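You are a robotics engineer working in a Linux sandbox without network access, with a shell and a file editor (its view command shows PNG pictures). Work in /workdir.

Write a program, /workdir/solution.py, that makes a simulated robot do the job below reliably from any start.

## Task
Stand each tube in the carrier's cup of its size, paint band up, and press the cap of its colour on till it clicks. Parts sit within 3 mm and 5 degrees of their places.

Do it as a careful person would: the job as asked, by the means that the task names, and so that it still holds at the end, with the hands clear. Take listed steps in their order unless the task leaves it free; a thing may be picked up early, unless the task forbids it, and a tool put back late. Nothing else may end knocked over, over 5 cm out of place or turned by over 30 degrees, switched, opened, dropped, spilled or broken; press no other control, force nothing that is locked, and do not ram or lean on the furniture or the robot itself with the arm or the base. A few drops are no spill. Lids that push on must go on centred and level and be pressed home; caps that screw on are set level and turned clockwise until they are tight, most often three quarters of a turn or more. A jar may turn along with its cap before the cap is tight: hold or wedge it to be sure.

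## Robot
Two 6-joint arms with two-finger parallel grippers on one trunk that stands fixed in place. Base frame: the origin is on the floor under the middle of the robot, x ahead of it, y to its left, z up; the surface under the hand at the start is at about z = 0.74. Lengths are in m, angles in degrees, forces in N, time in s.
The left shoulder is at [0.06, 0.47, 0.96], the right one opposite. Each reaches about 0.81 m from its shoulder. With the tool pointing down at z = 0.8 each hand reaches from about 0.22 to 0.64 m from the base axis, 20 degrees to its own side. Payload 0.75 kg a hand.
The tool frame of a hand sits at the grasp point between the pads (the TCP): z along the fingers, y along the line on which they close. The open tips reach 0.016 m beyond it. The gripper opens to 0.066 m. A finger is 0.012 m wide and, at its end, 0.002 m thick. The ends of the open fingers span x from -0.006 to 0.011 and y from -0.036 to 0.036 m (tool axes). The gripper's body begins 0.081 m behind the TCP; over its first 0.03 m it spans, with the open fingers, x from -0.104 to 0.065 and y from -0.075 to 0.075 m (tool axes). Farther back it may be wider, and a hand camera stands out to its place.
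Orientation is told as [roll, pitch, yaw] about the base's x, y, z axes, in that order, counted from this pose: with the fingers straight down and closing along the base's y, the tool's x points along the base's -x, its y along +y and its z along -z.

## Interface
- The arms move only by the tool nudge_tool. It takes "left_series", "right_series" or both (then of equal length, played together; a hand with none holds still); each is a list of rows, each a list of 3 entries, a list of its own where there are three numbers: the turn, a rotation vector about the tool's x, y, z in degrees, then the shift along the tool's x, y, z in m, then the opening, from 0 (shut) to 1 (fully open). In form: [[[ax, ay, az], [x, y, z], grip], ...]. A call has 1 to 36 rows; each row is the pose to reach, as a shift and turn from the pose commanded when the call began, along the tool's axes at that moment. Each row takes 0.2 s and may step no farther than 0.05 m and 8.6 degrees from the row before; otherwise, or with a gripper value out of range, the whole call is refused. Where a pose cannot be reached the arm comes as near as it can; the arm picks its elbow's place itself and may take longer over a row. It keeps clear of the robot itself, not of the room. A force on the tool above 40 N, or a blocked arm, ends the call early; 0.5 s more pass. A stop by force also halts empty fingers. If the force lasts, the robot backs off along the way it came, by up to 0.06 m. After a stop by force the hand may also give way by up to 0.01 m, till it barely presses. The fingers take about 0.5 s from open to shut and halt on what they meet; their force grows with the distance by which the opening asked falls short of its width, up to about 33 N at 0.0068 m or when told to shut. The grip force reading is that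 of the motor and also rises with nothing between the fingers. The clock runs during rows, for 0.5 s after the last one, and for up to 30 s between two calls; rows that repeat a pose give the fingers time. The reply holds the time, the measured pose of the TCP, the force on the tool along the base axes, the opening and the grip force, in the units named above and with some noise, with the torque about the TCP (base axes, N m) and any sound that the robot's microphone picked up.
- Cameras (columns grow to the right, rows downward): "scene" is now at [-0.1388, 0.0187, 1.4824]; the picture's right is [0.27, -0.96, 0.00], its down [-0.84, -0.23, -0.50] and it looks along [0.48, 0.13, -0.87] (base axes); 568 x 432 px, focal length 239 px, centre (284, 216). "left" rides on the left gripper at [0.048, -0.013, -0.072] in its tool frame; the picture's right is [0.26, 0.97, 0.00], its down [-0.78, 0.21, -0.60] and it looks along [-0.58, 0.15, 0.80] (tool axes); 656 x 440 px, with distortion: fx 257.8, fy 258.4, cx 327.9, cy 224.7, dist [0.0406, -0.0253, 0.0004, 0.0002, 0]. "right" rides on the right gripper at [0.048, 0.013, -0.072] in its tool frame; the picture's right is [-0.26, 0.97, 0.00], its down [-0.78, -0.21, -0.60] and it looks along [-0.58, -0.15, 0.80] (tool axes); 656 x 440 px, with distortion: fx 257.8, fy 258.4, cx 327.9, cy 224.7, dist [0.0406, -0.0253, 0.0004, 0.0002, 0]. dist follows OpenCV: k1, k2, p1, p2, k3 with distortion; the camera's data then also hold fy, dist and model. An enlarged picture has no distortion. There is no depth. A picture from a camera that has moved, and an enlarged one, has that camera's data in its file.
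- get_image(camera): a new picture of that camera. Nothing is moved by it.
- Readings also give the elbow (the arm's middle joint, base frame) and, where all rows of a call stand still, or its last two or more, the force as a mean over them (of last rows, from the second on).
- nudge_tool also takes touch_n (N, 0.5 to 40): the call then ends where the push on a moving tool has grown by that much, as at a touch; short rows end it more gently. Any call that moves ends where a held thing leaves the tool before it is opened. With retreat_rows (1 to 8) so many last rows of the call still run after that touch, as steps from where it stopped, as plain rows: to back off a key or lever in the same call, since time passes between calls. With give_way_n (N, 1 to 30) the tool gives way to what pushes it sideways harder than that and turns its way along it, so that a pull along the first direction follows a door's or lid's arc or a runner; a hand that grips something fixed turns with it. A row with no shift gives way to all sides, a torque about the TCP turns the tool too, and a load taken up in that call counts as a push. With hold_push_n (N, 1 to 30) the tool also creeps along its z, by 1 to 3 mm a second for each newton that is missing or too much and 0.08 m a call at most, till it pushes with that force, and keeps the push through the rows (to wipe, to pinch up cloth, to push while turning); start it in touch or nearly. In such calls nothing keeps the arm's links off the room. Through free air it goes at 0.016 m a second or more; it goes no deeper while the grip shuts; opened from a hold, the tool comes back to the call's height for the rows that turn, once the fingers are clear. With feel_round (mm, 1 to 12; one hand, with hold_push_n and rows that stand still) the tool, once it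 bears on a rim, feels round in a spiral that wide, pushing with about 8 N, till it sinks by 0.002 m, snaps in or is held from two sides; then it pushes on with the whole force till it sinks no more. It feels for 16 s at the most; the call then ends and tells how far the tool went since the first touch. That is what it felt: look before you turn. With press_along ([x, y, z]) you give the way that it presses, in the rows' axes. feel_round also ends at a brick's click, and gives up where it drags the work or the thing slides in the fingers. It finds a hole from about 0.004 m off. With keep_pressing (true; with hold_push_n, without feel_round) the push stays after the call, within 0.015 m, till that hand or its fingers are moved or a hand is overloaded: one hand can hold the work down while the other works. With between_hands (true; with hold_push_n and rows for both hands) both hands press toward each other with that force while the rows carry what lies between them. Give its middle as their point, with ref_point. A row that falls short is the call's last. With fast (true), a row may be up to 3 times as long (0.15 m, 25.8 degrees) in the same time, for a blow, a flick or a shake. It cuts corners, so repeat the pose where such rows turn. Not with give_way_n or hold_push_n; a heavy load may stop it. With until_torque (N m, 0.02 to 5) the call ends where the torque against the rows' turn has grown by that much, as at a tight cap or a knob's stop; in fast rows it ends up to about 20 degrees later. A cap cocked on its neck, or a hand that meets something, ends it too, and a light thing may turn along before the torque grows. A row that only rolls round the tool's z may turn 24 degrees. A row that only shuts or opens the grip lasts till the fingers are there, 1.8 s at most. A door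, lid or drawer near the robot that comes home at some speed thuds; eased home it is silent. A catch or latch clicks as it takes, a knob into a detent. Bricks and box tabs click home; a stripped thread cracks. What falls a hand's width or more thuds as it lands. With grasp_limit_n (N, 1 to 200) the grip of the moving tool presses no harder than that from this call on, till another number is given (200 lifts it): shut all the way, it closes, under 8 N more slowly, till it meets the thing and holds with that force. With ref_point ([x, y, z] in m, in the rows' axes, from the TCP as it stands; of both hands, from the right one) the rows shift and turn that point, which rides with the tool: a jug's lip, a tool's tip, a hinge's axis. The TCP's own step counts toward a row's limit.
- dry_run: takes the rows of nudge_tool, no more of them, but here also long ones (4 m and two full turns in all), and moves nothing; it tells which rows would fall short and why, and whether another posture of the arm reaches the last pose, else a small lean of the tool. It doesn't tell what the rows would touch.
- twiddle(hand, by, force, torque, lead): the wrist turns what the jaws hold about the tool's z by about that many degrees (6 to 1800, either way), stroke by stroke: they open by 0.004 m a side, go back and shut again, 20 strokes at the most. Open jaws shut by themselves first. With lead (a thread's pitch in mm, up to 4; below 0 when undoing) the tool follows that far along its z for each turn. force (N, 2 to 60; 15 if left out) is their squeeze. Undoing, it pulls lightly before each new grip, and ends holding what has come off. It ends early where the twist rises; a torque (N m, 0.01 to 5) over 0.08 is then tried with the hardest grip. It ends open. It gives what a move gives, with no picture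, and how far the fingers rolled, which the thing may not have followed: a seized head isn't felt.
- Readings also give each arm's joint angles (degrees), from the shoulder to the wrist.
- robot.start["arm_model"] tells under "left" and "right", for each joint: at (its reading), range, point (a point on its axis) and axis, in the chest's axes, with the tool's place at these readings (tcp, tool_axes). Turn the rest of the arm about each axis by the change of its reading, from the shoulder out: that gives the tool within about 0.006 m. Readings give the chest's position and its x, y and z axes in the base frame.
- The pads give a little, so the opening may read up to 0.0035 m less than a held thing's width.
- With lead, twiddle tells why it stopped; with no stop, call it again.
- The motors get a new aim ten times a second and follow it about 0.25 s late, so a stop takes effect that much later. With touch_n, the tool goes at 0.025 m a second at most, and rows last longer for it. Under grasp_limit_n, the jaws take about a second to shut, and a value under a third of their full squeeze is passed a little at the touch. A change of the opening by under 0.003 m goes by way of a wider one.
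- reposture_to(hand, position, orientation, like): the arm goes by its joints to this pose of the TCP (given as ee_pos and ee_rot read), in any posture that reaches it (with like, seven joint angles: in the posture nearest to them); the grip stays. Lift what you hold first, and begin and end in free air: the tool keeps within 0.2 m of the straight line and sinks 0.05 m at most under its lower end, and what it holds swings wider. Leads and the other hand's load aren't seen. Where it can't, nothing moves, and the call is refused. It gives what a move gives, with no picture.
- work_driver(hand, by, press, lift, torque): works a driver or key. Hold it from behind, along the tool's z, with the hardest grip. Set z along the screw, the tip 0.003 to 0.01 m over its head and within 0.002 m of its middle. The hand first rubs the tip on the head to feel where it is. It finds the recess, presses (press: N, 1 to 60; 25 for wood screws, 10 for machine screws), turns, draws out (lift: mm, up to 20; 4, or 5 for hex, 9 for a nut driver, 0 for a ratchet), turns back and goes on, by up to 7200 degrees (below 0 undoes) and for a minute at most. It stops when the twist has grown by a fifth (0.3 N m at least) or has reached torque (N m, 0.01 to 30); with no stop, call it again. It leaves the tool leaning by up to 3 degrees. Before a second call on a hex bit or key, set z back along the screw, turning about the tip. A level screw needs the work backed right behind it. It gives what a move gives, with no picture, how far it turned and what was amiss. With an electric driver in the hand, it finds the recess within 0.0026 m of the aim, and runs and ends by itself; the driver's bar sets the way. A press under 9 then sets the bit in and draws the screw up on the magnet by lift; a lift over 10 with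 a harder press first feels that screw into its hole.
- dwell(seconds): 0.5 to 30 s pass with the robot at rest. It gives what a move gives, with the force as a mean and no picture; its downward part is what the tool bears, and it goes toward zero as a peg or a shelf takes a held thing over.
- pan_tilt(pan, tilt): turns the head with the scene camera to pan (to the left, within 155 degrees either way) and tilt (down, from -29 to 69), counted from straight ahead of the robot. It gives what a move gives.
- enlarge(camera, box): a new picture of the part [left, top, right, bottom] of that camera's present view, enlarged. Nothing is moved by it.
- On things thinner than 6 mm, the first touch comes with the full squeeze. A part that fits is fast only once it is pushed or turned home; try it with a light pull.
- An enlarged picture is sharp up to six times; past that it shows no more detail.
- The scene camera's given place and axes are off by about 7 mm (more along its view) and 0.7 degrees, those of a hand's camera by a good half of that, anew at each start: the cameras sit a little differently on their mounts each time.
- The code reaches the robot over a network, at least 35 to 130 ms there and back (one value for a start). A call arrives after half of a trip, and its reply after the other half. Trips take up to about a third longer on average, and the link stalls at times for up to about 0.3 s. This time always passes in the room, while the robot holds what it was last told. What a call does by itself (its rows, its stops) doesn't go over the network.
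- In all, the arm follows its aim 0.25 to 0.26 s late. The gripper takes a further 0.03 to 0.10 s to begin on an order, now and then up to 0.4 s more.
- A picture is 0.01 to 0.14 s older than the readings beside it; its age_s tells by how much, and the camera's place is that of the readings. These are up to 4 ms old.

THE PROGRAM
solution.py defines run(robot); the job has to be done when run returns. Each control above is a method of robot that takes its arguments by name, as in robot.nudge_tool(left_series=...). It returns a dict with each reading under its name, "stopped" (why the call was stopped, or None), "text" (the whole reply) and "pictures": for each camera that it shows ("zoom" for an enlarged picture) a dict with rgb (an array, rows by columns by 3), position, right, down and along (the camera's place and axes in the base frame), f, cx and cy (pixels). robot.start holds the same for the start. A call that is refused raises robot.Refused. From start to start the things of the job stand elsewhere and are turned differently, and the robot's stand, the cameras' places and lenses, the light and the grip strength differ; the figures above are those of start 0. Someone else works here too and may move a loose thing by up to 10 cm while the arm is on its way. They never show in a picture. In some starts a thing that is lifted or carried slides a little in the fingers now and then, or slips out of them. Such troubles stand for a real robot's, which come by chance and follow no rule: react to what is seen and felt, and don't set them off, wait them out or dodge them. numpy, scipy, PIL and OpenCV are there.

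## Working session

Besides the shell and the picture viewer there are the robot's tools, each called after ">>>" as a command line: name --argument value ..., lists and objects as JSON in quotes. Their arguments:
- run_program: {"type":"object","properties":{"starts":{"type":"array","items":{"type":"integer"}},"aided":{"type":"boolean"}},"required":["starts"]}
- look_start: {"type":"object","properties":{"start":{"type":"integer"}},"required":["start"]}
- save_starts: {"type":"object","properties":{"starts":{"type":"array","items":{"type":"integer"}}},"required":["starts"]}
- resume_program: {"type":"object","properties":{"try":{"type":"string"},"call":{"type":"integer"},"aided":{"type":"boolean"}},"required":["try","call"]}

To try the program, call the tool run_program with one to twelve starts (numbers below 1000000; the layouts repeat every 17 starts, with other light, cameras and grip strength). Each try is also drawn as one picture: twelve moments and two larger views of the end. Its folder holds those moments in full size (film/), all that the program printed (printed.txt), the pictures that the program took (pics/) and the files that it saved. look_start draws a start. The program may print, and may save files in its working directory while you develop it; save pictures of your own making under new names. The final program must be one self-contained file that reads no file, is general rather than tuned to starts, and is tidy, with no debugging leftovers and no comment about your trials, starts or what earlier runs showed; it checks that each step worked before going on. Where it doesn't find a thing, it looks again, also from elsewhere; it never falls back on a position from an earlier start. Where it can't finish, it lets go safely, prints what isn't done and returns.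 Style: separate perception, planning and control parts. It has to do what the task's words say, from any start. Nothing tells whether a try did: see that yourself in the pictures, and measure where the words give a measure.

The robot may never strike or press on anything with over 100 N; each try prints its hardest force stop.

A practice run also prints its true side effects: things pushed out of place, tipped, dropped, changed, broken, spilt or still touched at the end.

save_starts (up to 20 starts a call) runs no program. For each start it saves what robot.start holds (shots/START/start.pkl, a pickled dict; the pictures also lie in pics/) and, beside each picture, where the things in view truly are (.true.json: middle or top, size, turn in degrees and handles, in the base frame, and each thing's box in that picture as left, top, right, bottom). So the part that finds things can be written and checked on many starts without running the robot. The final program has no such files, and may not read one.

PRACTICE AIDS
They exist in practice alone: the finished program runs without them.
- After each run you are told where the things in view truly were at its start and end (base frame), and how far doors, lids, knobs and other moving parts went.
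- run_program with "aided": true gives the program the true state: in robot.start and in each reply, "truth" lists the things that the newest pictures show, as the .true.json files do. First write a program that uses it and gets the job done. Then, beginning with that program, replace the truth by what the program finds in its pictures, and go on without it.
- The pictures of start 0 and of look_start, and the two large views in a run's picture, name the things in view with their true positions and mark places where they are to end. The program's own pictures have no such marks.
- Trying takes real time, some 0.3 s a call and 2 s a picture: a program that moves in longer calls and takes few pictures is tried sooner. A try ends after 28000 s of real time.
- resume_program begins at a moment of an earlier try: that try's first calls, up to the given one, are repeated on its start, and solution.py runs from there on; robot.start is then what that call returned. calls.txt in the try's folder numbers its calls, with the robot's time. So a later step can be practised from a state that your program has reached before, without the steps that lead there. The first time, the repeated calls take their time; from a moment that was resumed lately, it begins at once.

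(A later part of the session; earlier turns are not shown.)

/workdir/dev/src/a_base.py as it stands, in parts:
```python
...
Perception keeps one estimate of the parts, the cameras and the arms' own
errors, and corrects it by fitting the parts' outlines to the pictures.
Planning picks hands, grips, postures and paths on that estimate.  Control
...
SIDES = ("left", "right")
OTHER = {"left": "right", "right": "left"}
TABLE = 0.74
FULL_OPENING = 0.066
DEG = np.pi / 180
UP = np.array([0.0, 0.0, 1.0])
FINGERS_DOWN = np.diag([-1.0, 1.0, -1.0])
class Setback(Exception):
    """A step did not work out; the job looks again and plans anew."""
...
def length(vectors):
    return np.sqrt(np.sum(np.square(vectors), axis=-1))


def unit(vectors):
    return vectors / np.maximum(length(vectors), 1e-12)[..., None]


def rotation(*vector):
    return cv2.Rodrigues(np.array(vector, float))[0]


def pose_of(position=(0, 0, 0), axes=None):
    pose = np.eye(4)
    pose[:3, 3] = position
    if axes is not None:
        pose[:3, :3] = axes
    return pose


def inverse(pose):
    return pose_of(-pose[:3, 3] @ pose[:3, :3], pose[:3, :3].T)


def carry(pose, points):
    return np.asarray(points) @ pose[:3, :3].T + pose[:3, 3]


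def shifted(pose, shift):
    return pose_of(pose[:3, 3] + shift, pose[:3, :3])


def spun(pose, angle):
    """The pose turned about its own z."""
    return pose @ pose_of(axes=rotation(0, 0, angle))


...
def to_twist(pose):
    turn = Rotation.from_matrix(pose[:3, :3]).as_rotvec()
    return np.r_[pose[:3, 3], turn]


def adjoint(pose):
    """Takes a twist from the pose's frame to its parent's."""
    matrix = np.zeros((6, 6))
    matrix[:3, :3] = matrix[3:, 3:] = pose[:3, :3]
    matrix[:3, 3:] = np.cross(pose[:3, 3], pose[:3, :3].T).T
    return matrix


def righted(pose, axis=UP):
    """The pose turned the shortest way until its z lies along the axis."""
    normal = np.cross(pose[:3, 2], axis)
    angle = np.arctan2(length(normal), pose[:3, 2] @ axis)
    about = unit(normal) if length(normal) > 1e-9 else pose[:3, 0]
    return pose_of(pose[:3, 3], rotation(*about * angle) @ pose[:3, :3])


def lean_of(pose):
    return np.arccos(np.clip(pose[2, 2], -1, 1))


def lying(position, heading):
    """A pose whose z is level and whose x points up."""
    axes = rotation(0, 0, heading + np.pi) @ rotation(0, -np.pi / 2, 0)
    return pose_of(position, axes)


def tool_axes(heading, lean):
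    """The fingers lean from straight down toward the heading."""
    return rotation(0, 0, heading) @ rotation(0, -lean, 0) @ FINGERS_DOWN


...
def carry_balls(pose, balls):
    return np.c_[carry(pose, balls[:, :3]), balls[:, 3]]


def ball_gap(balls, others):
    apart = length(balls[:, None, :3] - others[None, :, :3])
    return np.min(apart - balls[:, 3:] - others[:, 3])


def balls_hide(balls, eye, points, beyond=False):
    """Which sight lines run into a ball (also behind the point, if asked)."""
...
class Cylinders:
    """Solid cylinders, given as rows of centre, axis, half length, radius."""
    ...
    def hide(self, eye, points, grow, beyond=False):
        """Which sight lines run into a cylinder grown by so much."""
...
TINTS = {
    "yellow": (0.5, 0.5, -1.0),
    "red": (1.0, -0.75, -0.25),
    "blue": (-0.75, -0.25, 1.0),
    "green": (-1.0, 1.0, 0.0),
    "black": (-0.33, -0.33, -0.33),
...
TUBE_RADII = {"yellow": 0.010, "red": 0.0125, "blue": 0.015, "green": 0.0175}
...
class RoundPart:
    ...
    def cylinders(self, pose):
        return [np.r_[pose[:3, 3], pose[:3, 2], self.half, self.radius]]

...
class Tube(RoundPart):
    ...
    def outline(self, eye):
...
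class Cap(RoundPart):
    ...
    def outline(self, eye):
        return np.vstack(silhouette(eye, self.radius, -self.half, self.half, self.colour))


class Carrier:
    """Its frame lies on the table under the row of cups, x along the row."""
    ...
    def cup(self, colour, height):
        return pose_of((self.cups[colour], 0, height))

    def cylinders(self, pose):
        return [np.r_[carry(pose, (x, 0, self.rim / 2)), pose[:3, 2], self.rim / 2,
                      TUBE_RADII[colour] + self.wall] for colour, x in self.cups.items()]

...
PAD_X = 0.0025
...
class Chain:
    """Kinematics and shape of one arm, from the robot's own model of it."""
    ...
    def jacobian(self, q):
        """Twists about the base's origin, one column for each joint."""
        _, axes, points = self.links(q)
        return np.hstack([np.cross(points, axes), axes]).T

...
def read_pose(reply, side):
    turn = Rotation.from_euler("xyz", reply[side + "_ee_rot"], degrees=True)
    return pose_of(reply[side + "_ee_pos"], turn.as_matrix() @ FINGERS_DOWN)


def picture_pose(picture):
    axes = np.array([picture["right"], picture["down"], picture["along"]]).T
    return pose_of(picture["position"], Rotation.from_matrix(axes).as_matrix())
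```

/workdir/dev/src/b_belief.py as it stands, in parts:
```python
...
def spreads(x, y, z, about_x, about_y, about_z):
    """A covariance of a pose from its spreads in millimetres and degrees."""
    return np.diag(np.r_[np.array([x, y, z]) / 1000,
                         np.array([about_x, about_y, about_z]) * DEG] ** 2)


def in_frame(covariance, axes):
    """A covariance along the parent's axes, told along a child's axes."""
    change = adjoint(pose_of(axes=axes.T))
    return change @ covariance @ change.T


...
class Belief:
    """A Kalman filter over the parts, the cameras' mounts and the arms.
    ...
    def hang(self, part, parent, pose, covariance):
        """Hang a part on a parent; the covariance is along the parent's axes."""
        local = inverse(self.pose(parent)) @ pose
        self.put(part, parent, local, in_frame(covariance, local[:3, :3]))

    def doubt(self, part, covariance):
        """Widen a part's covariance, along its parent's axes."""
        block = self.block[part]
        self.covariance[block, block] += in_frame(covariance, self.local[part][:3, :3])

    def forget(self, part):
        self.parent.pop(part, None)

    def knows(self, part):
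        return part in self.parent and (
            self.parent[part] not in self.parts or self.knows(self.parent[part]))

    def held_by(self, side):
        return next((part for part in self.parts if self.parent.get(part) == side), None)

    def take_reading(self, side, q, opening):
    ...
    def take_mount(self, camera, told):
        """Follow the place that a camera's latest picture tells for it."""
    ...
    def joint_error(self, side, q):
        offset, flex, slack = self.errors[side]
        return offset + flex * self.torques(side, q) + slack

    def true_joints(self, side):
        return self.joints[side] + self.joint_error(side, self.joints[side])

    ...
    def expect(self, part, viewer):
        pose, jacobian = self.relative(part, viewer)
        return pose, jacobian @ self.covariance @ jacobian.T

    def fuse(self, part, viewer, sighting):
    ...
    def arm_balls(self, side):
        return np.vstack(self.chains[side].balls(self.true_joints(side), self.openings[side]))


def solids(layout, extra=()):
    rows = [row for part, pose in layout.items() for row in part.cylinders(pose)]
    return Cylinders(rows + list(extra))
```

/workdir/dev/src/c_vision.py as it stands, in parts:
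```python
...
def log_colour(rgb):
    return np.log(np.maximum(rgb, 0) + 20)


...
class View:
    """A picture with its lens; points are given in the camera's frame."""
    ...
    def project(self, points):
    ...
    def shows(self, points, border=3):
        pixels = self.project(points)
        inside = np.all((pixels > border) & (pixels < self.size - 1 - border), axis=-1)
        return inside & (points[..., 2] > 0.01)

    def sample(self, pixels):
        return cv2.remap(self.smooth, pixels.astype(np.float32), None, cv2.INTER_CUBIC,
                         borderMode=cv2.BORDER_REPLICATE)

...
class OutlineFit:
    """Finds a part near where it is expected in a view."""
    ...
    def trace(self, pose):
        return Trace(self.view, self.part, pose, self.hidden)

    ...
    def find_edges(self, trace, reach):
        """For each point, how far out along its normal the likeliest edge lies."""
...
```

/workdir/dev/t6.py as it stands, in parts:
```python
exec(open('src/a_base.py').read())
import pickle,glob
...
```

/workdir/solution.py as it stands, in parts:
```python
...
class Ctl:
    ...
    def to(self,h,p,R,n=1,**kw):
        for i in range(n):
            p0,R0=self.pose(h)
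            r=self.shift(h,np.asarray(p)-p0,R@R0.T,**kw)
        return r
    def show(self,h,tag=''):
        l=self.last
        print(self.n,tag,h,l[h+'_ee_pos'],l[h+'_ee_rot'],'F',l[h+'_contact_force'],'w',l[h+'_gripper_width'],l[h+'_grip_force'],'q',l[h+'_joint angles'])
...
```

```bash
cd /workdir/dev/src
python3 - <<'E'
s=open('a_base.py').read()
s=s.replace('''    """A pose whose z is level and whose x points up."""
    axes = rotation(0, 0, heading + np.pi) @ rotation(0, -np.pi / 2, 0)
    return pose_of(position, axes)
''','''    """A pose whose z lies level along the heading and whose x points down."""
    return pose_of(position, rotation(0, 0, heading) @ rotation(0, np.pi / 2, 0))
''')
open('a_base.py','w').write(s)
E
cat > d_eyes.py <<'E'
# --------------------------------------------------------------------------
# Perception: looking at the parts and searching for them
# --------------------------------------------------------------------------

FOUND, MISSING, HIDDEN = "found", "missing", "hidden"
WORK_AREA = np.array([[0.12, -0.62], [0.85, 0.62]])


def box_around(centre, size):
    return centre + size * np.array(list(itertools.product((-1, 1), repeat=3)))


class Eyes:
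    """Takes pictures and corrects the belief with what they show."""

    GOOD_SHARE = 0.55
    MOST_SURPRISE = 4.5
    MOST_ZOOM = 6
    LEEWAY = {"carrier": spreads(10, 10, 0, 0, 0, 4), "held": spreads(8, 1, 8, 1, 10, 1),
              "standing": spreads(1.5, 1.5, 3, 2, 2, 0), "loose": spreads(10, 10, 0, 0, 0, 6)}

    def __init__(self, rig, belief):
        self.rig, self.belief = rig, belief
        self.whole = {name: self.admit(name, picture)
                      for name, picture in rig.robot.start["pictures"].items()}

    def admit(self, camera, picture):
        self.belief.take_mount(camera, picture_pose(picture))
        return View(camera, picture)

    def take(self, camera, focus=None):
        """A view of the camera, enlarged around the focus points if any."""
        self.rig.come_to_rest()
        if focus is None:
            return self.admit(camera, self.rig.picture(camera))
        whole = self.whole[camera]
        pixels = whole.project(carry(inverse(self.belief.pose(whole.node)), focus))
        low, high = (np.clip(ends, 0, whole.size) for ends in (pixels.min(0), pixels.max(0)))
        size = whole.size * np.clip(np.max((high - low) / whole.size), 1 / self.MOST_ZOOM, 1)
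        corner = np.clip((low + high - size) / 2, 0, whole.size - size)
        box = [int(round(value)) for value in np.r_[corner, corner + size]]
        return self.admit(camera, self.rig.picture(camera, box))

    def hider(self, view, part):
        """A test of which points of the part's outline can't be made out."""
        belief = self.belief
        camera = belief.pose(view.node)
        eye = camera[:3, 3]
        balls = np.vstack([belief.arm_balls(side) for side in SIDES])
        balls[:, 3] += 0.02 * length(balls[:, :3] - eye)
        others = solids({other: pose for other, pose in belief.layout().items()
                         if other is not part})

        def hidden(pose, outline):
            pose = camera @ pose
            points = carry(pose, outline[:, :3])
            itself = Cylinders(part.cylinders(pose))
            mask = (balls_hide(balls, eye, points) | others.hide(eye, points, 0.0004)
                    | itself.hide(eye, points, -0.0004))
            black = np.all(outline[:, 9:] == TINTS["black"], axis=1)
            if black.any():
                beside = carry(pose, outline[:, :3] + 0.002 * outline[:, 6:9])
                mask |= black & (itself.hide(eye, beside, 0, beyond=True)
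                                 | balls_hide(balls, eye, beside, beyond=True))
            return mask

        return hidden

    def sight(self, view, part, leeway=None):
        pose, covariance = self.belief.expect(part, view.node)
        if leeway is not None:
            covariance = covariance + in_frame(leeway, self.belief.local[part][:3, :3])
        return OutlineFit(view, part, self.hider(view, part)).fit(pose, covariance)

    def convincing(self, sighting):
        return (sighting is not None and sighting.share > self.GOOD_SHARE
                and sighting.surprise < self.MOST_SURPRISE)

    def leeway(self, part):
        parent = self.belief.parent[part]
        return self.LEEWAY["carrier" if isinstance(part, Carrier) else "loose" if parent is None
                           else "held" if parent in SIDES else "standing"]

    def find(self, view, part):
        """Look for a part where it should be, then a little way around."""
        sighting = self.sight(view, part)
        if sighting is None:
            return HIDDEN
        if not self.convincing(sighting):
            sighting = self.sight(view, part, self.leeway(part))
            if not self.convincing(sighting):
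                return MISSING
            self.belief.doubt(part, self.leeway(part))
        self.belief.fuse(part, view.node, sighting)
        return FOUND

    def look(self, camera, parts, focus=None):
        view = self.take(camera, focus)
        return {part: self.find(view, part) for part in parts if self.belief.knows(part)}


class Survey:
    """Finds the parts anywhere on the table with the scene camera."""

    SURE_SHARE = 0.7

    def __init__(self, eyes):
        self.eyes, self.belief = eyes, eyes.belief
        corners = [(x, y, TABLE) for x in WORK_AREA[:, 0] for y in WORK_AREA[:, 1]]
        self.view = eyes.take("scene", np.array(corners))
        self.camera = self.belief.pose(self.view.node)
        self.close_ups = []
        middle = self.seen_from_above(self.grid(0.02)[8:-8, 10:-10], TABLE)
        self.wood = np.median(middle, axis=(0, 1))

    @staticmethod
    def grid(step):
        xs, ys = (np.arange(low, high, step) for low, high in WORK_AREA.T)
        return np.stack(np.meshgrid(xs, ys, indexing="ij"), axis=-1)

    def seen_from_above(self, places, height):
        points = np.concatenate([places, np.full(places.shape[:-1] + (1,), height)], axis=-1)
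        return log_colour(self.view.sample(self.view.project(carry(inverse(self.camera), points))))

    def close_up(self, centre, size):
        for view in self.close_ups:
            if view.shows(carry(inverse(self.camera), box_around(centre, size))).all():
                return view
        self.close_ups.append(self.eyes.take("scene", box_around(centre, size + (0.01, 0.05, 0))))
        return self.close_ups[-1]

    def view_of(self, part, pose):
        if isinstance(part, Carrier):
            return self.close_up(pose[:3, 3], np.abs(pose[:3, 0]) * 0.12 + (0.06, 0.06, 0.04))
        return self.close_up(pose[:3, 3], np.abs(pose[:3, 2]) * part.half + (0.04, 0.04, 0.02))

    def patches(self, colour, height, step=0.002):
        """The middles of patches of a colour, of the size of a band or a cap."""
        change = self.seen_from_above(self.grid(step), height) - self.wood
        rises = np.stack([change @ TINTS[name] for name in TUBE_RADII])
        own = change @ TINTS[colour]
        mask = (own > 0.55) & (own >= rises.max(axis=0) - 1e-6)
        _, _, stats, middles = cv2.connectedComponentsWithStats(mask.astype(np.uint8))
        sizes = stats[:, 2:4].max(axis=1) * step
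        areas = stats[:, 4] * step ** 2
        chosen = [i for i in np.argsort(-areas) if areas[i] > 4e-5 and sizes[i] < 0.085]
        return [np.r_[WORK_AREA[0] + middles[i, ::-1] * step, height] for i in chosen[:5]]

    def carrier_guesses(self, carrier, step=0.004):
        """Poses at which four black spots in a row stand on a light plate."""
        grid = self.grid(step)
        dark = self.seen_from_above(grid, TABLE + 0.027) - self.wood
        dark = cv2.blur(np.clip(dark @ TINTS["black"] / 0.9, 0, 1), (5, 5))
        light = self.seen_from_above(grid, TABLE + carrier.floor) - self.wood
        light = (light @ TINTS["grey"] > 0.2) & (light @ TINTS["black"] < 0.3)
        light = cv2.blur(light.astype(float), (3, 3))
        cups = np.array([(x, 0) for x in carrier.cups.values()])
        plate = np.array([(x, y) for x in np.linspace(-0.135, 0.135, 7) for y in (-0.038, 0.029)])

        def mean_at(image, middles, points):
            index = np.rint((middles[:, None] + points - WORK_AREA[0]) / step).astype(int)
            index = np.clip(index, 0, np.array(image.shape) - 1)
            return image[index[..., 0], index[..., 1]].mean(axis=1)

        spots = grid[(dark > 0.6) & (cv2.blur(light, (21, 21)) > 0.1)]
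        guesses = []
        for heading in np.arange(0, 360, 4) * DEG if len(spots) else ():
            axes = rotation(0, 0, heading)
            turn = axes[:2, :2].T
            middles = spots - cups[2] @ turn
            scores = 2 * mean_at(dark, middles, cups @ turn) + mean_at(light, middles, plate @ turn)
            guesses.append((scores.max(), np.r_[middles[scores.argmax()], TABLE], axes))
        guesses.sort(key=lambda guess: -guess[0])
        return [(pose_of(middle, axes), spreads(6, 6, 0.3, 0.1, 0.1, 3))
                for _, middle, axes in guesses[:8]]

    def cap_guesses(self, cap):
        return [(pose_of(spot), spreads(6, 6, 0.3, 0.3, 0.3, 0))
                for spot in self.free_patches(cap, TABLE + cap.half)]

    def tube_guesses(self, tube):
        guesses = []
        for spot in self.free_patches(tube, TABLE + tube.radius + 0.009):
            for heading in np.arange(0, 360, 30) * DEG:
                pose = lying(spot, heading) @ pose_of(-np.mean(tube.band) * UP)
                guesses.append((pose, spreads(9, 9, 8, 0.7, 0.7, 10)))
        return guesses

    def free_patches(self, part, height):
        """Patches of the part's colour that no other part accounts for."""
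        spots = self.patches(part.colour, height)
        others = solids({other: pose for other, pose in self.belief.layout().items()
                         if getattr(other, "colour", None) == part.colour and other is not part})
        eye = self.camera[:3, 3]
        return [spot for spot in spots if not others.hide(eye, spot[None], 0.002, beyond=True)[0]]

    def confirm(self, part):
        """Whether a part is still about where it was thought to be."""
        return self.belief.knows(part) and self.eyes.find(
            self.view_of(part, self.belief.pose(part)), part) != MISSING

    def search(self, part):
        """Try the guesses for a part and keep the one that fits best."""
        belief = self.belief
        belief.forget(part)
        guess = {Carrier: self.carrier_guesses, Cap: self.cap_guesses, Tube: self.tube_guesses}
        results = []
        for pose, covariance in guess[type(part)](part):
            view = self.view_of(part, pose)
            belief.hang(part, None, pose, covariance)
            sighting = self.eyes.sight(view, part)
            if sighting is not None and sighting.share > self.SURE_SHARE:
                results.append((sighting.share, view, sighting, covariance))
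        belief.forget(part)
        if not results:
            return False
        _, view, sighting, covariance = max(results, key=lambda result: result[0])
        belief.hang(part, None, self.at_rest(part, belief.pose(view.node) @ sighting.pose),
                    covariance)
        belief.fuse(part, view.node, sighting)
        return True

    @staticmethod
    def at_rest(part, pose):
        """The nearest pose in which the part rests level."""
        if isinstance(part, Tube):
            return righted(pose, unit(pose[:3, 2] * (1, 1, 0)))
        height = TABLE + (part.half if isinstance(part, Cap) else 0)
        return righted(shifted(pose, (height - pose[2, 3]) * UP))


E
cat > e_plan.py <<'E'
# --------------------------------------------------------------------------
# Planning
# --------------------------------------------------------------------------

Stance = namedtuple("Stance", "cost side grip q")
Move = namedtuple("Move", "cost pick place relay")
NO_STANCE = Stance(np.inf, None, None, None)
NO_MOVE = Move(np.inf, None, None, None)


def cheapest(options, fallback):
    return min(options, key=lambda option: option.cost, default=fallback)


def grip_pose(slant, height, depth):
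    """A part's pose in the tool frame.

    The fingers are slanted from its axis, meet it so high above its middle,
    and hold it so far beyond the tool's centre point.
    """
    axes = tool_axes(0, slant).T
    return pose_of((PAD_X, 0, depth) - height * axes[:, 2], axes)


def opening_for(part):
    return min(2 * part.radius + 0.02, FULL_OPENING)


class Planner:
    """Chooses grips, postures and paths; postures are true joint angles."""

    LIFT = 0.06
    LEAST_GAP = 0.004
    TRAVEL_GAP = 0.03
    ROOM = np.array([[0.0, -0.75, TABLE], [0.83, 0.75, 1.4]])

    def __init__(self, belief, carrier, tubes, caps):
        self.belief, self.chains = belief, belief.chains
        self.carrier, self.tubes, self.caps = carrier, tubes, caps
        self.pedestals = [np.r_[chain.shoulder[:2], TABLE + 0.05, UP, 0.05, 0.09]
                          for chain in self.chains.values()]

    # Single postures

    def obstacles(self, layout, without=()):
        kept = {part: pose for part, pose in layout.items()
                if part not in without and self.belief.parent.get(part) not in SIDES}
        return solids(kept, self.belief.fixtures + self.pedestals)

    def margin(self, side, q):
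        return self.chains[side].margin(q - self.belief.errors[side][0])

    def strain(self, side, q):
        """How awkward a posture is: near a stop, or with a straight joint."""
        margin, wrist, elbow = self.margin(side, q) / DEG, abs(q[4]) / DEG, q[2] / DEG
        if margin < 2 or wrist < 10 or elbow < 22:
            return np.inf
        return (max(0, 12 - margin) ** 2 / 50 + max(0, 28 - wrist) ** 2 / 120
                + max(0, 45 - elbow) ** 2 / 250 + 0.25 * abs(q[3]) + 0.05 * abs(q[5]))

    def follow(self, side, q, tool):
        """The posture for a tool pose that lies nearest to a given one."""
        near = [posture + np.round((q - posture) / (2 * np.pi)) * 2 * np.pi
                for posture in self.chains[side].postures(tool)]
        best = min(near, key=lambda posture: length(posture - q), default=None)
        return best if best is not None and self.margin(side, best) > 0 else None

    def gap(self, side, q, opening, obstacles):
        fingers, body = self.chains[side].balls(q, opening)
        above_table = min(np.min(body[:, 2] - body[:, 3]),
                          np.min(fingers[:, 2] - fingers[:, 3]) + 0.02) - TABLE
        return min(obstacles.gap(np.vstack([fingers, body])), above_table)

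    def stance(self, side, part, grip, pose, obstacles, way_out=UP):
        """The best posture that has the part at a pose and can draw back."""
        tool, options = pose @ inverse(grip), []
        for q in self.chains[side].postures(tool):
            cost = self.strain(side, q)
            back = self.follow(side, q, shifted(tool, self.LIFT * way_out)) if cost < np.inf else None
            if back is None or np.max(np.abs(back - q)) > 45 * DEG:
                continue
            gap = min(self.gap(side, posture, opening_for(part), obstacles)
                      for posture in (q, (q + back) / 2, back))
            if gap > self.LEAST_GAP:
                cost += 0.3 * min(self.strain(side, back), 5) + 4 * max(0, 1 - gap / 0.025) ** 2
                options.append(Stance(cost, side, grip, q))
        return cheapest(options, NO_STANCE)

    def best_stance(self, side, part, grip, pose, obstacles):
        """The best stance among the ways round the part's axis."""
        if abs(pose[2, 2]) > 0.7:
            spins = [(0, angle) for angle in np.arange(0, 360, 10) * DEG]
        else:
            down = np.arctan2(-pose[2, 1], -pose[2, 0])
            spins = [(abs(roll) / 10, down + roll * DEG) for roll in (0, -10, 10, -20, 20)]
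        options = []
        for extra, angle in spins:
            stance = self.stance(side, part, grip, spun(pose, angle), obstacles)
            options.append(stance._replace(cost=stance.cost + extra))
        return cheapest(options, NO_STANCE)

    # Moving a part

    def grips(self, part, pose, height=None):
        """The grips worth trying for a part that lies at a pose, with their costs."""
        if isinstance(part, Cap):
            return [(abs(slant - 30) / 30, grip_pose(slant * DEG, 0.002, 0.009))
                    for slant in (0, 15, 30, 40, 48, 55)]
        depth = max(0.002, TABLE + 0.02 - pose[2, 3])
        return [(abs(slant - 72) / 15, grip_pose(slant * DEG, height or 0.017, depth))
                for slant in (65, 72, 80, 90)]

    def home_of(self, part, layout):
        """The pose in which a part is to end."""
        carrier = self.carrier
        if isinstance(part, Tube):
            return layout[carrier] @ carrier.cup(part.colour, carrier.floor + part.half)
        tube = self.tubes[part.colour]
        return layout[tube] @ pose_of((tube.half - part.depth + part.half) * UP)

    def placing(self, side, part, grip, layout):
        without = (part, self.tubes[part.colour])
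        return self.best_stance(side, part, grip, self.home_of(part, layout),
                                self.obstacles(layout, without))

    def picking(self, side, part, grip, layout):
        return self.best_stance(side, part, grip, layout[part], self.obstacles(layout, (part,)))

    def direct_move(self, part, layout):
        options = []
        for side, (extra, grip) in itertools.product(SIDES, self.grips(part, layout[part])):
            pick = self.picking(side, part, grip, layout)
            if pick.cost < np.inf:
                place = self.placing(side, part, grip, layout)
                options.append(Move(extra + pick.cost + place.cost, pick, place, None))
        return cheapest(options, NO_MOVE)

    def best_placing(self, part, layout, sides=SIDES):
        options = []
        for side, (extra, grip) in itertools.product(sides, self.grips(part, pose_of(UP))):
            place = self.placing(side, part, grip, layout)
            options.append(place._replace(cost=place.cost + extra))
        return cheapest(options, NO_STANCE)

    def handed_move(self, tube, layout):
        """One hand picks the tube low down and hands it to the other."""
        options = []
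        for side in SIDES:
            pick = cheapest((self.picking(side, tube, grip, layout)
                             for _, grip in self.grips(tube, layout[tube], -0.014)), NO_STANCE)
            if pick.cost < np.inf:
                place = self.best_placing(tube, layout, [OTHER[side]])
                options.append(Move(5 + pick.cost + place.cost, pick, place, None))
        return cheapest(options, NO_MOVE)

    def free_spots(self, part, layout):
        """Places on the table with room around them, the roomiest first."""
        obstacles = self.obstacles(layout, (part,))
        spots = [np.array([x, y, TABLE]) for x in np.arange(0.28, 0.61, 0.04)
                 for y in np.arange(-0.32, 0.33, 0.04)]
        gaps = [obstacles.gap(np.r_[spot + 0.02 * UP, 0][None]) for spot in spots]
        order = np.argsort([0.1 * abs(spot[1]) - min(gap, 0.1) for spot, gap in zip(spots, gaps)])
        return [spots[i] for i in order if gaps[i] > 0.05]

    def relayed_move(self, cap, layout):
        """The cap is first set down where a hand can take it as it needs to."""
        options = []
        for spot in self.free_spots(cap, layout)[:30:2]:
            rest = pose_of(spot + cap.half * UP)
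            onward = self.direct_move(cap, {**layout, cap: rest})
            if onward.cost == np.inf:
                continue
            for side, (extra, grip) in itertools.product(SIDES, self.grips(cap, layout[cap])):
                pick = self.picking(side, cap, grip, layout)
                relay = self.picking(side, cap, grip, {**layout, cap: rest})
                cost = 5 + extra + pick.cost + relay.cost + onward.cost
                if cost < np.inf:
                    options.append(Move(cost, pick, onward.place, relay))
            if len(options) > 10:
                break
        return cheapest(options, NO_MOVE)

    def move(self, part, layout):
        direct = self.direct_move(part, layout)
        if direct.cost < 8:
            return direct
        other = self.handed_move if isinstance(part, Tube) else self.relayed_move
        return cheapest([direct, other(part, layout)], NO_MOVE)

    def order(self, colours):
        """The order in which finished tubes are least in the way of the rest."""
        layout, costs = self.belief.layout(), {}

        def cost_of(colour, done):
            if (colour, done) not in costs:
                later = dict(layout)
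                for name in done | {colour}:
                    later[self.tubes[name]] = self.home_of(self.tubes[name], later)
                    later[self.caps[name]] = self.home_of(self.caps[name], later)
                costs[colour, done] = sum(min(self.best_placing(part, later).cost, 100)
                                          for part in (self.tubes[colour], self.caps[colour]))
            return costs[colour, done]

        return list(min(itertools.permutations(colours), key=lambda order: sum(
            cost_of(colour, frozenset(order[:i])) for i, colour in enumerate(order))))

    def meeting(self, tube, giver, grip):
        """Stances for the giving and the taking hand, with the tube upright."""
        taker, held = OTHER[giver], self.belief.local[tube]
        obstacles, options = self.obstacles(self.belief.layout()), []
        for x, turn, spread in itertools.product((0.36, 0.44), (-20, 0, 20), (50, 65, 80)):
            stances = []
            for side, hold in ((giver, held), (taker, grip)):
                heading = (turn - self.chains[side].sign * spread) * DEG
                pose = pose_of((x, 0, 1.0), rotation(0, 0, heading))
                way_out = -(pose @ inverse(hold))[:3, 2]
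                stances.append(self.stance(side, tube, hold, pose, obstacles, way_out))
            cost = sum(stance.cost for stance in stances) + (80 - spread) / 30
            if cost < np.inf:
                options.append(Move(cost, *stances, None))
        return cheapest(options, NO_MOVE)

    # Looking and travelling

    def viewpoint(self, side, target, bearing, rise, distance, roll):
        """The postures that show a target in the free part of the hand's picture."""
        sight = tool_axes(bearing, np.pi / 2 - rise)[:, 2]
        axes = rotation(*sight * roll) @ tool_axes(bearing, np.pi / 2 - rise - 16 * DEG)
        eye = target - distance * sight
        tool = pose_of(eye - axes @ self.chains[side].camera[:3, 3], axes)
        return eye, [q for q in self.chains[side].postures(tool) if self.strain(side, q) < np.inf]

    def bearing(self, side, target):
        return np.arctan2(*(target - self.chains[side].shoulder)[1::-1])

    def calibration_postures(self, side, target):
        """A few very different postures from which the hand sees the target."""
        obstacles, postures = self.obstacles(self.belief.layout()), []
        for turn, rise, roll in ((0, 70, 0), (0, 65, 70), (35, 35, 0), (-35, 35, 0), (0, 65, -70)):
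            for distance in (0.27, 0.31, 0.36, 0.42):
                _, options = self.viewpoint(side, target, self.bearing(side, target) + turn * DEG,
                                            rise * DEG, distance, roll * DEG)
                options = [q for q in options if self.gap(side, q, FULL_OPENING, obstacles) > 0.07]
                if options:
                    postures.append(min(options, key=lambda q: self.strain(side, q)))
                    break
        return postures

    def watching(self, side, points, worker):
        """A posture that shows the points from across the working hand's way."""
        other, target = OTHER[side], points.mean(axis=0)
        obstacles = self.obstacles(self.belief.layout())
        standing = self.obstacles(self.belief.layout(), (self.carrier,))
        at_work = np.vstack(self.chains[other].balls(worker, FULL_OPENING))
        swept = np.vstack([at_work, at_work + (0, 0, 0.04, 0), self.belief.arm_balls(other)])
        across = self.chains[other].pose(worker)[:3, 1]
        options = []
        for turn, rise, distance, roll in itertools.product(
                np.arange(-90, 91, 15), (25, 38, 50), (0.24, 0.3, 0.38, 0.46), (0, -50, 50)):
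            bearing = self.bearing(side, target) + turn * DEG
            eye, postures = self.viewpoint(side, target, bearing, rise * DEG, distance, roll * DEG)
            if postures:
                blocked = balls_hide(at_work, eye, points) | standing.hide(eye, points, 0.004)
                cost = (10 * blocked.mean() + 6 * distance + abs(rise - 35) / 30
                        + 2 * (1 - abs(across[:2] @ (np.cos(bearing), np.sin(bearing)))))
                options += [Stance(cost + 0.5 * self.strain(side, q), side, None, q) for q in postures]
        for option in sorted(options, key=lambda option: option.cost):
            balls = np.vstack(self.chains[side].balls(option.q, FULL_OPENING))
            if min(self.gap(side, option.q, FULL_OPENING, obstacles), ball_gap(balls, swept)) > 0.04:
                return option.q
        return None

    def parked(self, side):
        chain = self.chains[side]
        place = chain.shoulder + (0.24, 0.08 * chain.sign, 0.06)
        return chain.postures(pose_of(place, tool_axes(self.bearing(side, place), 0)))[0]

    def travel_gap(self, side):
        """A function that tells how much room a posture leaves the arm and its load."""
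        belief, chain = self.belief, self.chains[side]
        obstacles, other = self.obstacles(belief.layout()), belief.arm_balls(OTHER[side])
        held, foreign = belief.held_by(side), belief.held_by(OTHER[side])
        load = carry_balls(belief.local[held], held.balls()) if held else np.zeros((0, 4))
        if foreign:
            other = np.vstack([other, carry_balls(belief.pose(foreign), foreign.balls())])

        def gap(q):
            tool = chain.pose(q)
            balls = np.vstack(chain.balls(q, belief.openings[side]) + (carry_balls(tool, load),))
            walls = min(np.min(tool[:3, 3] - self.ROOM[0]), np.min(self.ROOM[1] - tool[:3, 3]))
            return min(obstacles.gap(balls), ball_gap(balls, other), walls,
                       np.min(balls[:, 2] - balls[:, 3]) - TABLE)

        return gap

    def route(self, side, goal):
        """Postures to pass through, in straight lines of the joints, to the goal."""
        chain, start, gap = self.chains[side], self.belief.true_joints(side), self.travel_gap(side)
        ends = [(chain.pose(q)[:3, 3], gap(q) - 0.003) for q in (start, goal)]

        def needed(q):
            place = chain.pose(q)[:3, 3]
            return min([self.TRAVEL_GAP] + [room + 0.1 * length(place - end) for end, room in ends])

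        def clear(path):
            for a, b in zip(path, path[1:]):
                count = int(np.max(np.abs(b - a)) / (3 * DEG)) + 2
                if any(gap(q) < needed(q) for q in np.linspace(a, b, count)):
                    return False
            return True

        def raised(q, rise):
            above = self.follow(side, q, shifted(chain.pose(q), rise * UP)) if rise else None
            return [] if above is None else [above]

        rises = sorted(itertools.product((0, 0.05, 0.1, 0.15), repeat=2), key=sum)
        random = np.random.default_rng(0)
        for attempt in range(20 * len(rises)):
            first, last = rises[attempt % len(rises)]
            detour = []
            if attempt >= len(rises):
                middle = (start + goal) / 2 + random.normal(size=6) * (0.25, 0.2, 0.25, 0.4, 0.4, 0.4)
                detour = [np.clip(middle - (0, 0.35, 0, 0, 0, 0), chain.low + 0.1, chain.high - 0.1)]
            path = [start] + raised(start, first) + detour + raised(goal, last) + [goal]
            if clear(path):
                return path[1:]
        raise Setback("there is no free way for the %s arm" % side)


E
cat > f_control.py <<'E'
# --------------------------------------------------------------------------
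# Control
# --------------------------------------------------------------------------

class Rig:
    """The link to the robot; every reply is passed on to the arms."""

    def __init__(self, robot, belief):
        self.robot, self.at_rest = robot, True
        self.arms = {side: Arm(self, belief, side) for side in SIDES}
        self.read(robot.start)

    def read(self, reply):
        for arm in self.arms.values():
            arm.read(reply)

    def call(self, name, **arguments):
        try:
            return getattr(self.robot, name)(**arguments)
        except self.robot.Refused as refusal:
            raise Setback("%s was refused: %s" % (name, refusal)) from refusal

    def move(self, name, **arguments):
        reply = self.call(name, **arguments)
        self.at_rest = False
        self.read(reply)
        return reply

    def come_to_rest(self):
        if not self.at_rest:
            self.move("dwell", seconds=0.8)
            self.at_rest = True

    def picture(self, camera, box=None):
        if box is None:
            return self.call("get_image", camera=camera)["pictures"][camera]
        return self.call("enlarge", camera=camera, box=box)["pictures"]["zoom"]


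class Arm:
    """Drives one arm.  A joint sags under gravity and sticks within a band
    of its aim, so the aim is set that far ahead; what is left over is learnt
    from step to step, for each way that the joint turns.
    """

    SAG = np.array([0, 0.166, 0.16, 0.48, 0.48, 0]) * DEG
    STICK = np.array([0.28, 0.10, 0.22, 0.12, 0.12, 0.2]) * DEG
    STICK_PER_TORQUE = np.array([0, 0.083, 0.035, 0, 0, 0]) * DEG
    NEGLIGIBLE = np.array([0.03, 0.04, 0.05, 0.15, 0.1, 0.3]) * DEG
    LONGEST_STRIDE = 24 * DEG

    def __init__(self, rig, belief, side):
        self.rig, self.belief, self.side = rig, belief, side
        self.chain = belief.chains[side]
        self.q, self.aim, self.width = None, None, FULL_OPENING
        self.trims, self.opening = np.zeros((2, 6)), 1.0

    def read(self, reply):
        """The joint angles, refined by the finer reading of the tool's pose."""
        q = np.delete(reply[self.side + "_joint angles"], 2) * DEG
        tool = self.chain.pose(q)
        weights = np.array([10, 10, 10, 1, 1, 1.0])
        rows = weights[:, None] * (adjoint(inverse(tool)) @ self.chain.jacobian(q))
        miss = weights * to_twist(inverse(tool) @ read_pose(reply, self.side))
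        self.q = q + np.linalg.solve(rows.T @ rows + np.eye(6), rows.T @ miss)
        self.width = reply[self.side + "_gripper_width"]
        self.belief.take_reading(self.side, self.q, self.width)

    def send(self, aim):
        aim = np.clip(aim, self.chain.low + 0.2 * DEG, self.chain.high - 0.2 * DEG)
        tool = self.chain.pose(aim)
        angles = Rotation.from_matrix(tool[:3, :3] @ FINGERS_DOWN).as_euler("xyz", degrees=True)
        reply = self.rig.move("reposture_to", hand=self.side, position=tool[:3, 3].tolist(),
                              orientation=angles.tolist(),
                              like=np.insert(aim / DEG, 2, 0.0).tolist())
        self.aim = aim
        if reply["stopped"]:
            self.aim = None
            raise Setback("the %s arm was stopped: %s" % (self.side, reply["stopped"]))

    def play(self, q):
        """The middle and the half width of the band in which the joints stick."""
        torques = self.belief.torques(self.side, q)
        return -self.SAG * torques, self.STICK + self.STICK_PER_TORQUE * np.abs(torques)

    def step(self, posture, learn=True):
        """One move toward a true posture."""
        goal = posture - self.belief.joint_error(self.side, posture)
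        change = goal - self.q
        way = (change > 0).astype(int), np.arange(6)
        far = length(change) > 12 * DEG
        if far:
            self.trims *= 0.5
        sag, band = self.play(goal)
        aim = goal + sag + band * np.sign(change) + self.trims[way]
        moving = np.abs(change) > self.NEGLIGIBLE
        if self.aim is not None and not far:
            aim = np.where(moving, aim, self.aim)
        self.send(aim)
        if learn and not far:
            self.trims[way] += 0.6 * moving * (goal - self.q)
            self.trims = np.clip(self.trims, -0.6 * DEG, 0.6 * DEG)

    def travel(self, path):
        start = self.belief.true_joints(self.side)
        for goal in path:
            count = int(np.max(np.abs(goal - start)) / self.LONGEST_STRIDE) + 1
            for posture in np.linspace(start, goal, count + 1)[1:]:
                self.step(posture, learn=False)
            start = goal

    def relax(self):
        """Stop pushing: aim at where the arm is."""
        self.send(self.q + self.play(self.q)[0])

    def hold_still(self, rows, **options):
        series = [[[0, 0, 0], [0, 0, 0], self.opening]] * rows
        return self.rig.move("nudge_tool", **{self.side + "_series": series}, **options)

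    def set_fingers(self, width):
        self.opening = float(np.clip(width / FULL_OPENING, 0, 1))
        reply = self.hold_still(3)
        if reply["stopped"]:
            self.aim = None
            raise Setback("the %s hand was stopped: %s" % (self.side, reply["stopped"]))

    def press_down(self, force):
        """Push straight down with a force; tells whether something clicked."""
        down = -UP @ self.belief.pose(self.side)[:3, :3]
        reply = self.hold_still(8, hold_push_n=force, press_along=down.tolist())
        self.aim = None
        return any(word in reply.get("heard", "") for word in ("snap", "click"))


E
cat > g_job.py <<'E'
# --------------------------------------------------------------------------
# The job
# --------------------------------------------------------------------------

class Job:
    HEAD_POSES = ((0, 50), (14, 55), (-14, 45))

    def __init__(self, robot):
        self.carrier = Carrier()
        self.tubes = {colour: Tube(colour) for colour in TUBE_RADII}
        self.caps = {colour: Cap(colour) for colour in TUBE_RADII}
        self.parts = [self.carrier, *self.caps.values(), *self.tubes.values()]
        self.belief = Belief({side: Chain(side, robot.start) for side in SIDES}, self.parts)
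        self.rig = Rig(robot, self.belief)
        self.arms = self.rig.arms
        self.eyes = Eyes(self.rig, self.belief)
        self.planner = Planner(self.belief, self.carrier, self.tubes, self.caps)

    def travel(self, side, posture):
        self.arms[side].travel(self.planner.route(side, posture))

    def park(self, side):
        posture = self.planner.parked(side)
        if np.max(np.abs(posture - self.belief.true_joints(side))) > 6 * DEG:
            self.travel(side, posture)

    def survey(self):
        for side in SIDES:
            self.park(side)
        for pan, tilt in self.HEAD_POSES:
            self.rig.move("pan_tilt", pan=pan, tilt=tilt)
            self.eyes.take("scene")
            survey = Survey(self.eyes)
            lost = [part for part in self.parts if self.belief.parent.get(part) not in SIDES
                    and not survey.confirm(part) and not survey.search(part)]
            if not lost:
                break

    def note_rack(self):
        """Tubes that lie above the table rest on two rails, which stay."""
        for tube in self.tubes.values():
            if self.belief.knows(tube):
                pose = self.belief.pose(tube)
                across = unit(np.cross(pose[:3, 2], UP))
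                for along in (-0.04, 0.04):
                    centre = carry(pose, along * UP)
                    self.belief.fixtures.append(np.r_[centre[:2], TABLE + 0.018, across, 0.04, 0.009])

    def calibrate(self, side):
        """Learn an arm's errors from seeing the parts in several postures."""
        layout, shoulder = self.belief.layout(), self.belief.chains[side].shoulder
        nearest = sorted((pose[:3, 3] for pose in layout.values()), key=lambda p: length(p - shoulder))
        target = (np.mean(nearest[:4], axis=0) + layout[self.carrier][:3, 3]) / 2
        for posture in self.planner.calibration_postures(side, target):
            self.travel(side, posture)
            self.eyes.look(side, self.parts)
        self.park(side)


def run(robot):
    job = Job(robot)
    job.survey()
    job.note_rack()
    for side in SIDES:
        job.calibrate(side)
E
cd ..; cat > dbg.py <<'E'


# ======================= practice-only instrumentation =======================
import pickle, time, traceback, copy, os
np.set_printoptions(precision=2, suppress=True, linewidth=200)
OUT = open('out.txt', 'w')
DBG = dict(n=0, truth={}, looks=[], calls=[], job=None, pics=0)
def say(*a): print(*a, file=OUT, flush=True)
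def truth_pose(part):
    t = DBG['truth'].get(part.name)
    if t is None: return None
    c = np.array(t['centre'], float)
    if isinstance(part, Carrier):
        R = rotation(0, 0, t['yaw'] * DEG)
        return pose_of(np.r_[c[:2], TABLE] + R @ (0, 0.006, 0), R)
    return pose_of(c)
def note_truth(reply):
    for t in reply.get('truth', []) or []:
        n = t['name']
        if n == 'tube carrier': n = 'carrier'
        elif n.endswith('banded tube'): n = n.split()[0] + ' tube'
        elif n == 'end cap':
            n = {26: 'yellow', 31: 'red', 36: 'blue', 41: 'green'}.get(int(round(t['size'][0] * 1000)), '?') + ' cap'
        else: continue
        old = DBG['truth'].get(n)
        job = DBG['job']
        if old and job and length(np.array(old['centre']) - t['centre']) > 0.012:
            part = [p for p in job.parts if p.name == n]
            if part and job.belief.parent.get(part[0]) not in SIDES: say('   ## MOVED', DBG['n'], n, old['centre'], '->', t['centre'], t['yaw'], t['tilt'])
        DBG['truth'][n] = t
def err(belief, part):
    T = truth_pose(part)
    if T is None or not belief.knows(part): return ''
    return 'err %s tilt %s/%.1f' % ((belief.pose(part)[:3, 3] - T[:3, 3]) * 1000, DBG['truth'][part.name]['tilt'], lean_of(belief.pose(part)) / DEG)
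def wrap(cls, name, before=None, after=None):
    f = getattr(cls, name)
    def g(self, *a, **k):
        if before: before(self, *a, **k)
        r = f(self, *a, **k)
        if after: after(self, r, *a, **k)
        return r
    setattr(cls, name, g)
def _call(self, r, name, **k):
    DBG['n'] += 1
    note_truth(r)
    DBG['calls'].append(dict(n=DBG['n'], name=name, kw=k, r={a: b for a, b in r.items() if a not in ('pictures', 'text')}))
    if r.get('stopped'): say('   ## STOP', DBG['n'], name, r['stopped'])
    if r.get('heard'): say('   ## heard', DBG['n'], r['heard'])
wrap(Rig, 'call', after=_call)
def _admit(self, view, camera, picture):
    view.n = DBG['n']; view.meta = {a: b for a, b in picture.items() if a != 'rgb'}
wrap(Eyes, 'admit', after=_admit)
def _sight_before(self, view, part, leeway=None):
    DBG['snap'] = pickle.dumps(self.belief.__dict__) if False else None
def overlay(eyes, view, part, s):
    if not hasattr(view, 'canvas'): view.canvas = np.ascontiguousarray(view.rgb[:, :, ::-1].astype(np.uint8))
    fit = OutlineFit(view, part, eyes.hider(view, part)); tr = fit.trace(s.pose)
    if not tr.count: return
    off, found = fit.find_edges(tr, 1.5 * max(1.0, np.median(tr.scale) / 4000))
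    for p, o, f, sc in zip(tr.pixels, off, found, tr.scale):
        cv2.circle(view.canvas, tuple(int(v) for v in p * 16), 14, (0, 255, 0) if f and abs(o) < 1.7 * np.hypot(.45, .00015 * sc) else (255, 0, 255), -1, cv2.LINE_AA, 4)
    os.makedirs('ov', exist_ok=True); cv2.imwrite('ov/%03d_%s.jpg' % (view.n, view.node[1]), view.canvas, [1, 92])
    return tr.count
def _sight(self, s, view, part, leeway=None):
    DBG['last'] = (view, part, s, leeway is not None)
    if DBG.get('infind') and s is not None and not self.convincing(s):
        say('      poor', view.n, view.node[1], part.name, 'share %.2f surprise %.1f' % (s.share, s.surprise))
wrap(Eyes, 'sight', after=_sight)
def _find_before(self, view, part):
    DBG['infind'] = True
    b = self.belief
    DBG['looks'].append(dict(n=view.n, camera=view.node[1], meta=view.meta, part=part.name, joints=copy.deepcopy(b.joints), openings=dict(b.openings),
        errors=copy.deepcopy(b.errors), expect=b.expect(part, view.node), cam=b.pose(view.node), layout={p.name: T for p, T in b.layout().items()},
        parents={p.name: getattr(b.parent[p], 'name', b.parent[p]) for p in b.layout()}, truth=copy.deepcopy(DBG['truth'])))
    DBG['prev'] = b.expect(part, view.node)[0]
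def _find(self, r, view, part):
    DBG['infind'] = False
    _, _, s, wide = DBG['last']; DBG['looks'][-1].update(result=r, sighting=None if s is None else tuple(s))
    if s is None: return
    cnt = overlay(self, view, part, s)
    d = (self.belief.pose(view.node)[:3, :3] @ (s.pose[:3, 3] - DBG['prev'][:3, 3])) * 1000
    say('    ', view.n, view.node[1], part.name, r + (' WIDE' if wide else ''), 'n', cnt, 'share %.2f sur %.1f' % (s.share, s.surprise), 'innov', d, err(self.belief, part))
wrap(Eyes, 'find', _find_before, _find)
def _search(self, r, part):
    say('   search', part.name, r, self.belief.pose(part)[:3, 3] * 1000 if r else '', err(self.belief, part))
    if r: self.confirm(part)
wrap(Survey, 'search', after=_search)
def _init(self, r, robot):
    DBG['job'] = self; note_truth(robot.start)
wrap(Job, '__init__', after=_init)
def arm_report(b):
    for s in SIDES:
        sd = np.sqrt(np.diag(b.covariance))
        say('  ', s, 'off', b.errors[s][0] / DEG, 'sd', sd[b.block[s]][:6] / DEG, 'flex', b.errors[s][1] / DEG)
        if s in b.mounts:
            say('      mount', to_twist(inverse(b.mounts[s]) @ b.local['camera', s]) * np.r_[[1000] * 3, [1 / DEG] * 3], 'sd', sd[b.block['camera', s]] * np.r_[[1000] * 3, [1 / DEG] * 3])
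def short(x):
    return getattr(x, 'name', None) or (x if isinstance(x, (str, int, float)) else '')
for _name in [n for n, f in vars(Job).items() if callable(f) and not n.startswith('_') and n not in QUIET]:
    def _b(self, *a, _name=_name, **k):
        say('%d [%.0fs cpu %.0f] %s' % (DBG['n'], time.time() - DBG['t0'], time.process_time(), _name), *[short(x) for x in a])
    wrap(Job, _name, before=_b)
wrap(Job, 'calibrate', after=lambda self, r, side: arm_report(self.belief))
EXTRA
_run = run
def run(robot):
    DBG['t0'] = time.time()
    try:
        _run(robot)
    except BaseException:
        say(traceback.format_exc()); raise
    finally:
        say('end', DBG['n'], 'calls', round(time.time() - DBG['t0']), 's')
        if DBG['job']: arm_report(DBG['job'].belief)
        pickle.dump(dict(looks=DBG['looks'], calls=DBG['calls']), open('log.pkl', 'wb'))
E
cat > dbg2.py <<'E'
E
cat > build.py <<'E'
import sys,glob,py_compile
src=''.join(open(f).read() for f in sorted(glob.glob('/workdir/dev/src/*.py')))
open('/workdir/dev/core.py','w').write(src)
if 'clean' not in sys.argv:
    d=open('/workdir/dev/dbg.py').read().replace('EXTRA',open('/workdir/dev/dbg2.py').read())
    src+="\nQUIET=('travel','park','home','steer','tip_error','standing','done','holding','check_hold','shift')\n"+d
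    for f in sys.argv[1:]: src+=open(f).read()
open('/workdir/solution.py','w').write(src)
py_compile.compile('/workdir/solution.py',doraise=True)
E
python3 build.py; df -h /workdir | tail -1
```

```text
/dev/vda        252G  1.6G   80G   2% /
```

>>> run_program --starts '[0]' --aided true

```text
start 0: the program ran to its end; ended at 30 s after 45 calls; force stops 0; side effects: none; picture: runs/013_start0/film.png
truly, at the start (base frame, m): tube carrier middle [0.391, 0.06, 0.763], turned -93.0 degrees; yellow banded tube middle [0.34, 0.392, 0.766], turned -90.0 degrees; red banded tube middle [0.34, 0.264, 0.77], turned -90.0 degrees; blue banded tube middle [0.34, 0.456, 0.773], turned -90.0 degrees; green banded tube middle [0.34, 0.328, 0.777], turned -90.0 degrees; end cap middle [0.335, -0.129, 0.75], turned 92.0 degrees; end cap middle [0.383, -0.328, 0.75], turned 136.0 degrees; end cap middle [0.283, -0.054, 0.75], turned -11.0 degrees; end cap middle [0.533, -0.067, 0.75], turned 142.0 degrees
truly, at the end (base frame, m): tube carrier middle [0.391, 0.06, 0.763], turned -93.0 degrees; yellow banded tube middle [0.34, 0.392, 0.766], turned -90.0 degrees; red banded tube middle [0.34, 0.264, 0.77], turned -90.0 degrees; blue banded tube middle [0.34, 0.456, 0.773], turned -90.0 degrees; green banded tube middle [0.34, 0.328, 0.777], turned -90.0 degrees; end cap middle [0.335, -0.129, 0.75], turned 92.0 degrees; end cap middle [0.383, -0.328, 0.75], turned 136.0 degrees; end cap middle [0.283, -0.054, 0.75], turned -11.0 degrees; end cap middle [0.533, -0.067, 0.75], turned 142.0 degrees
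```

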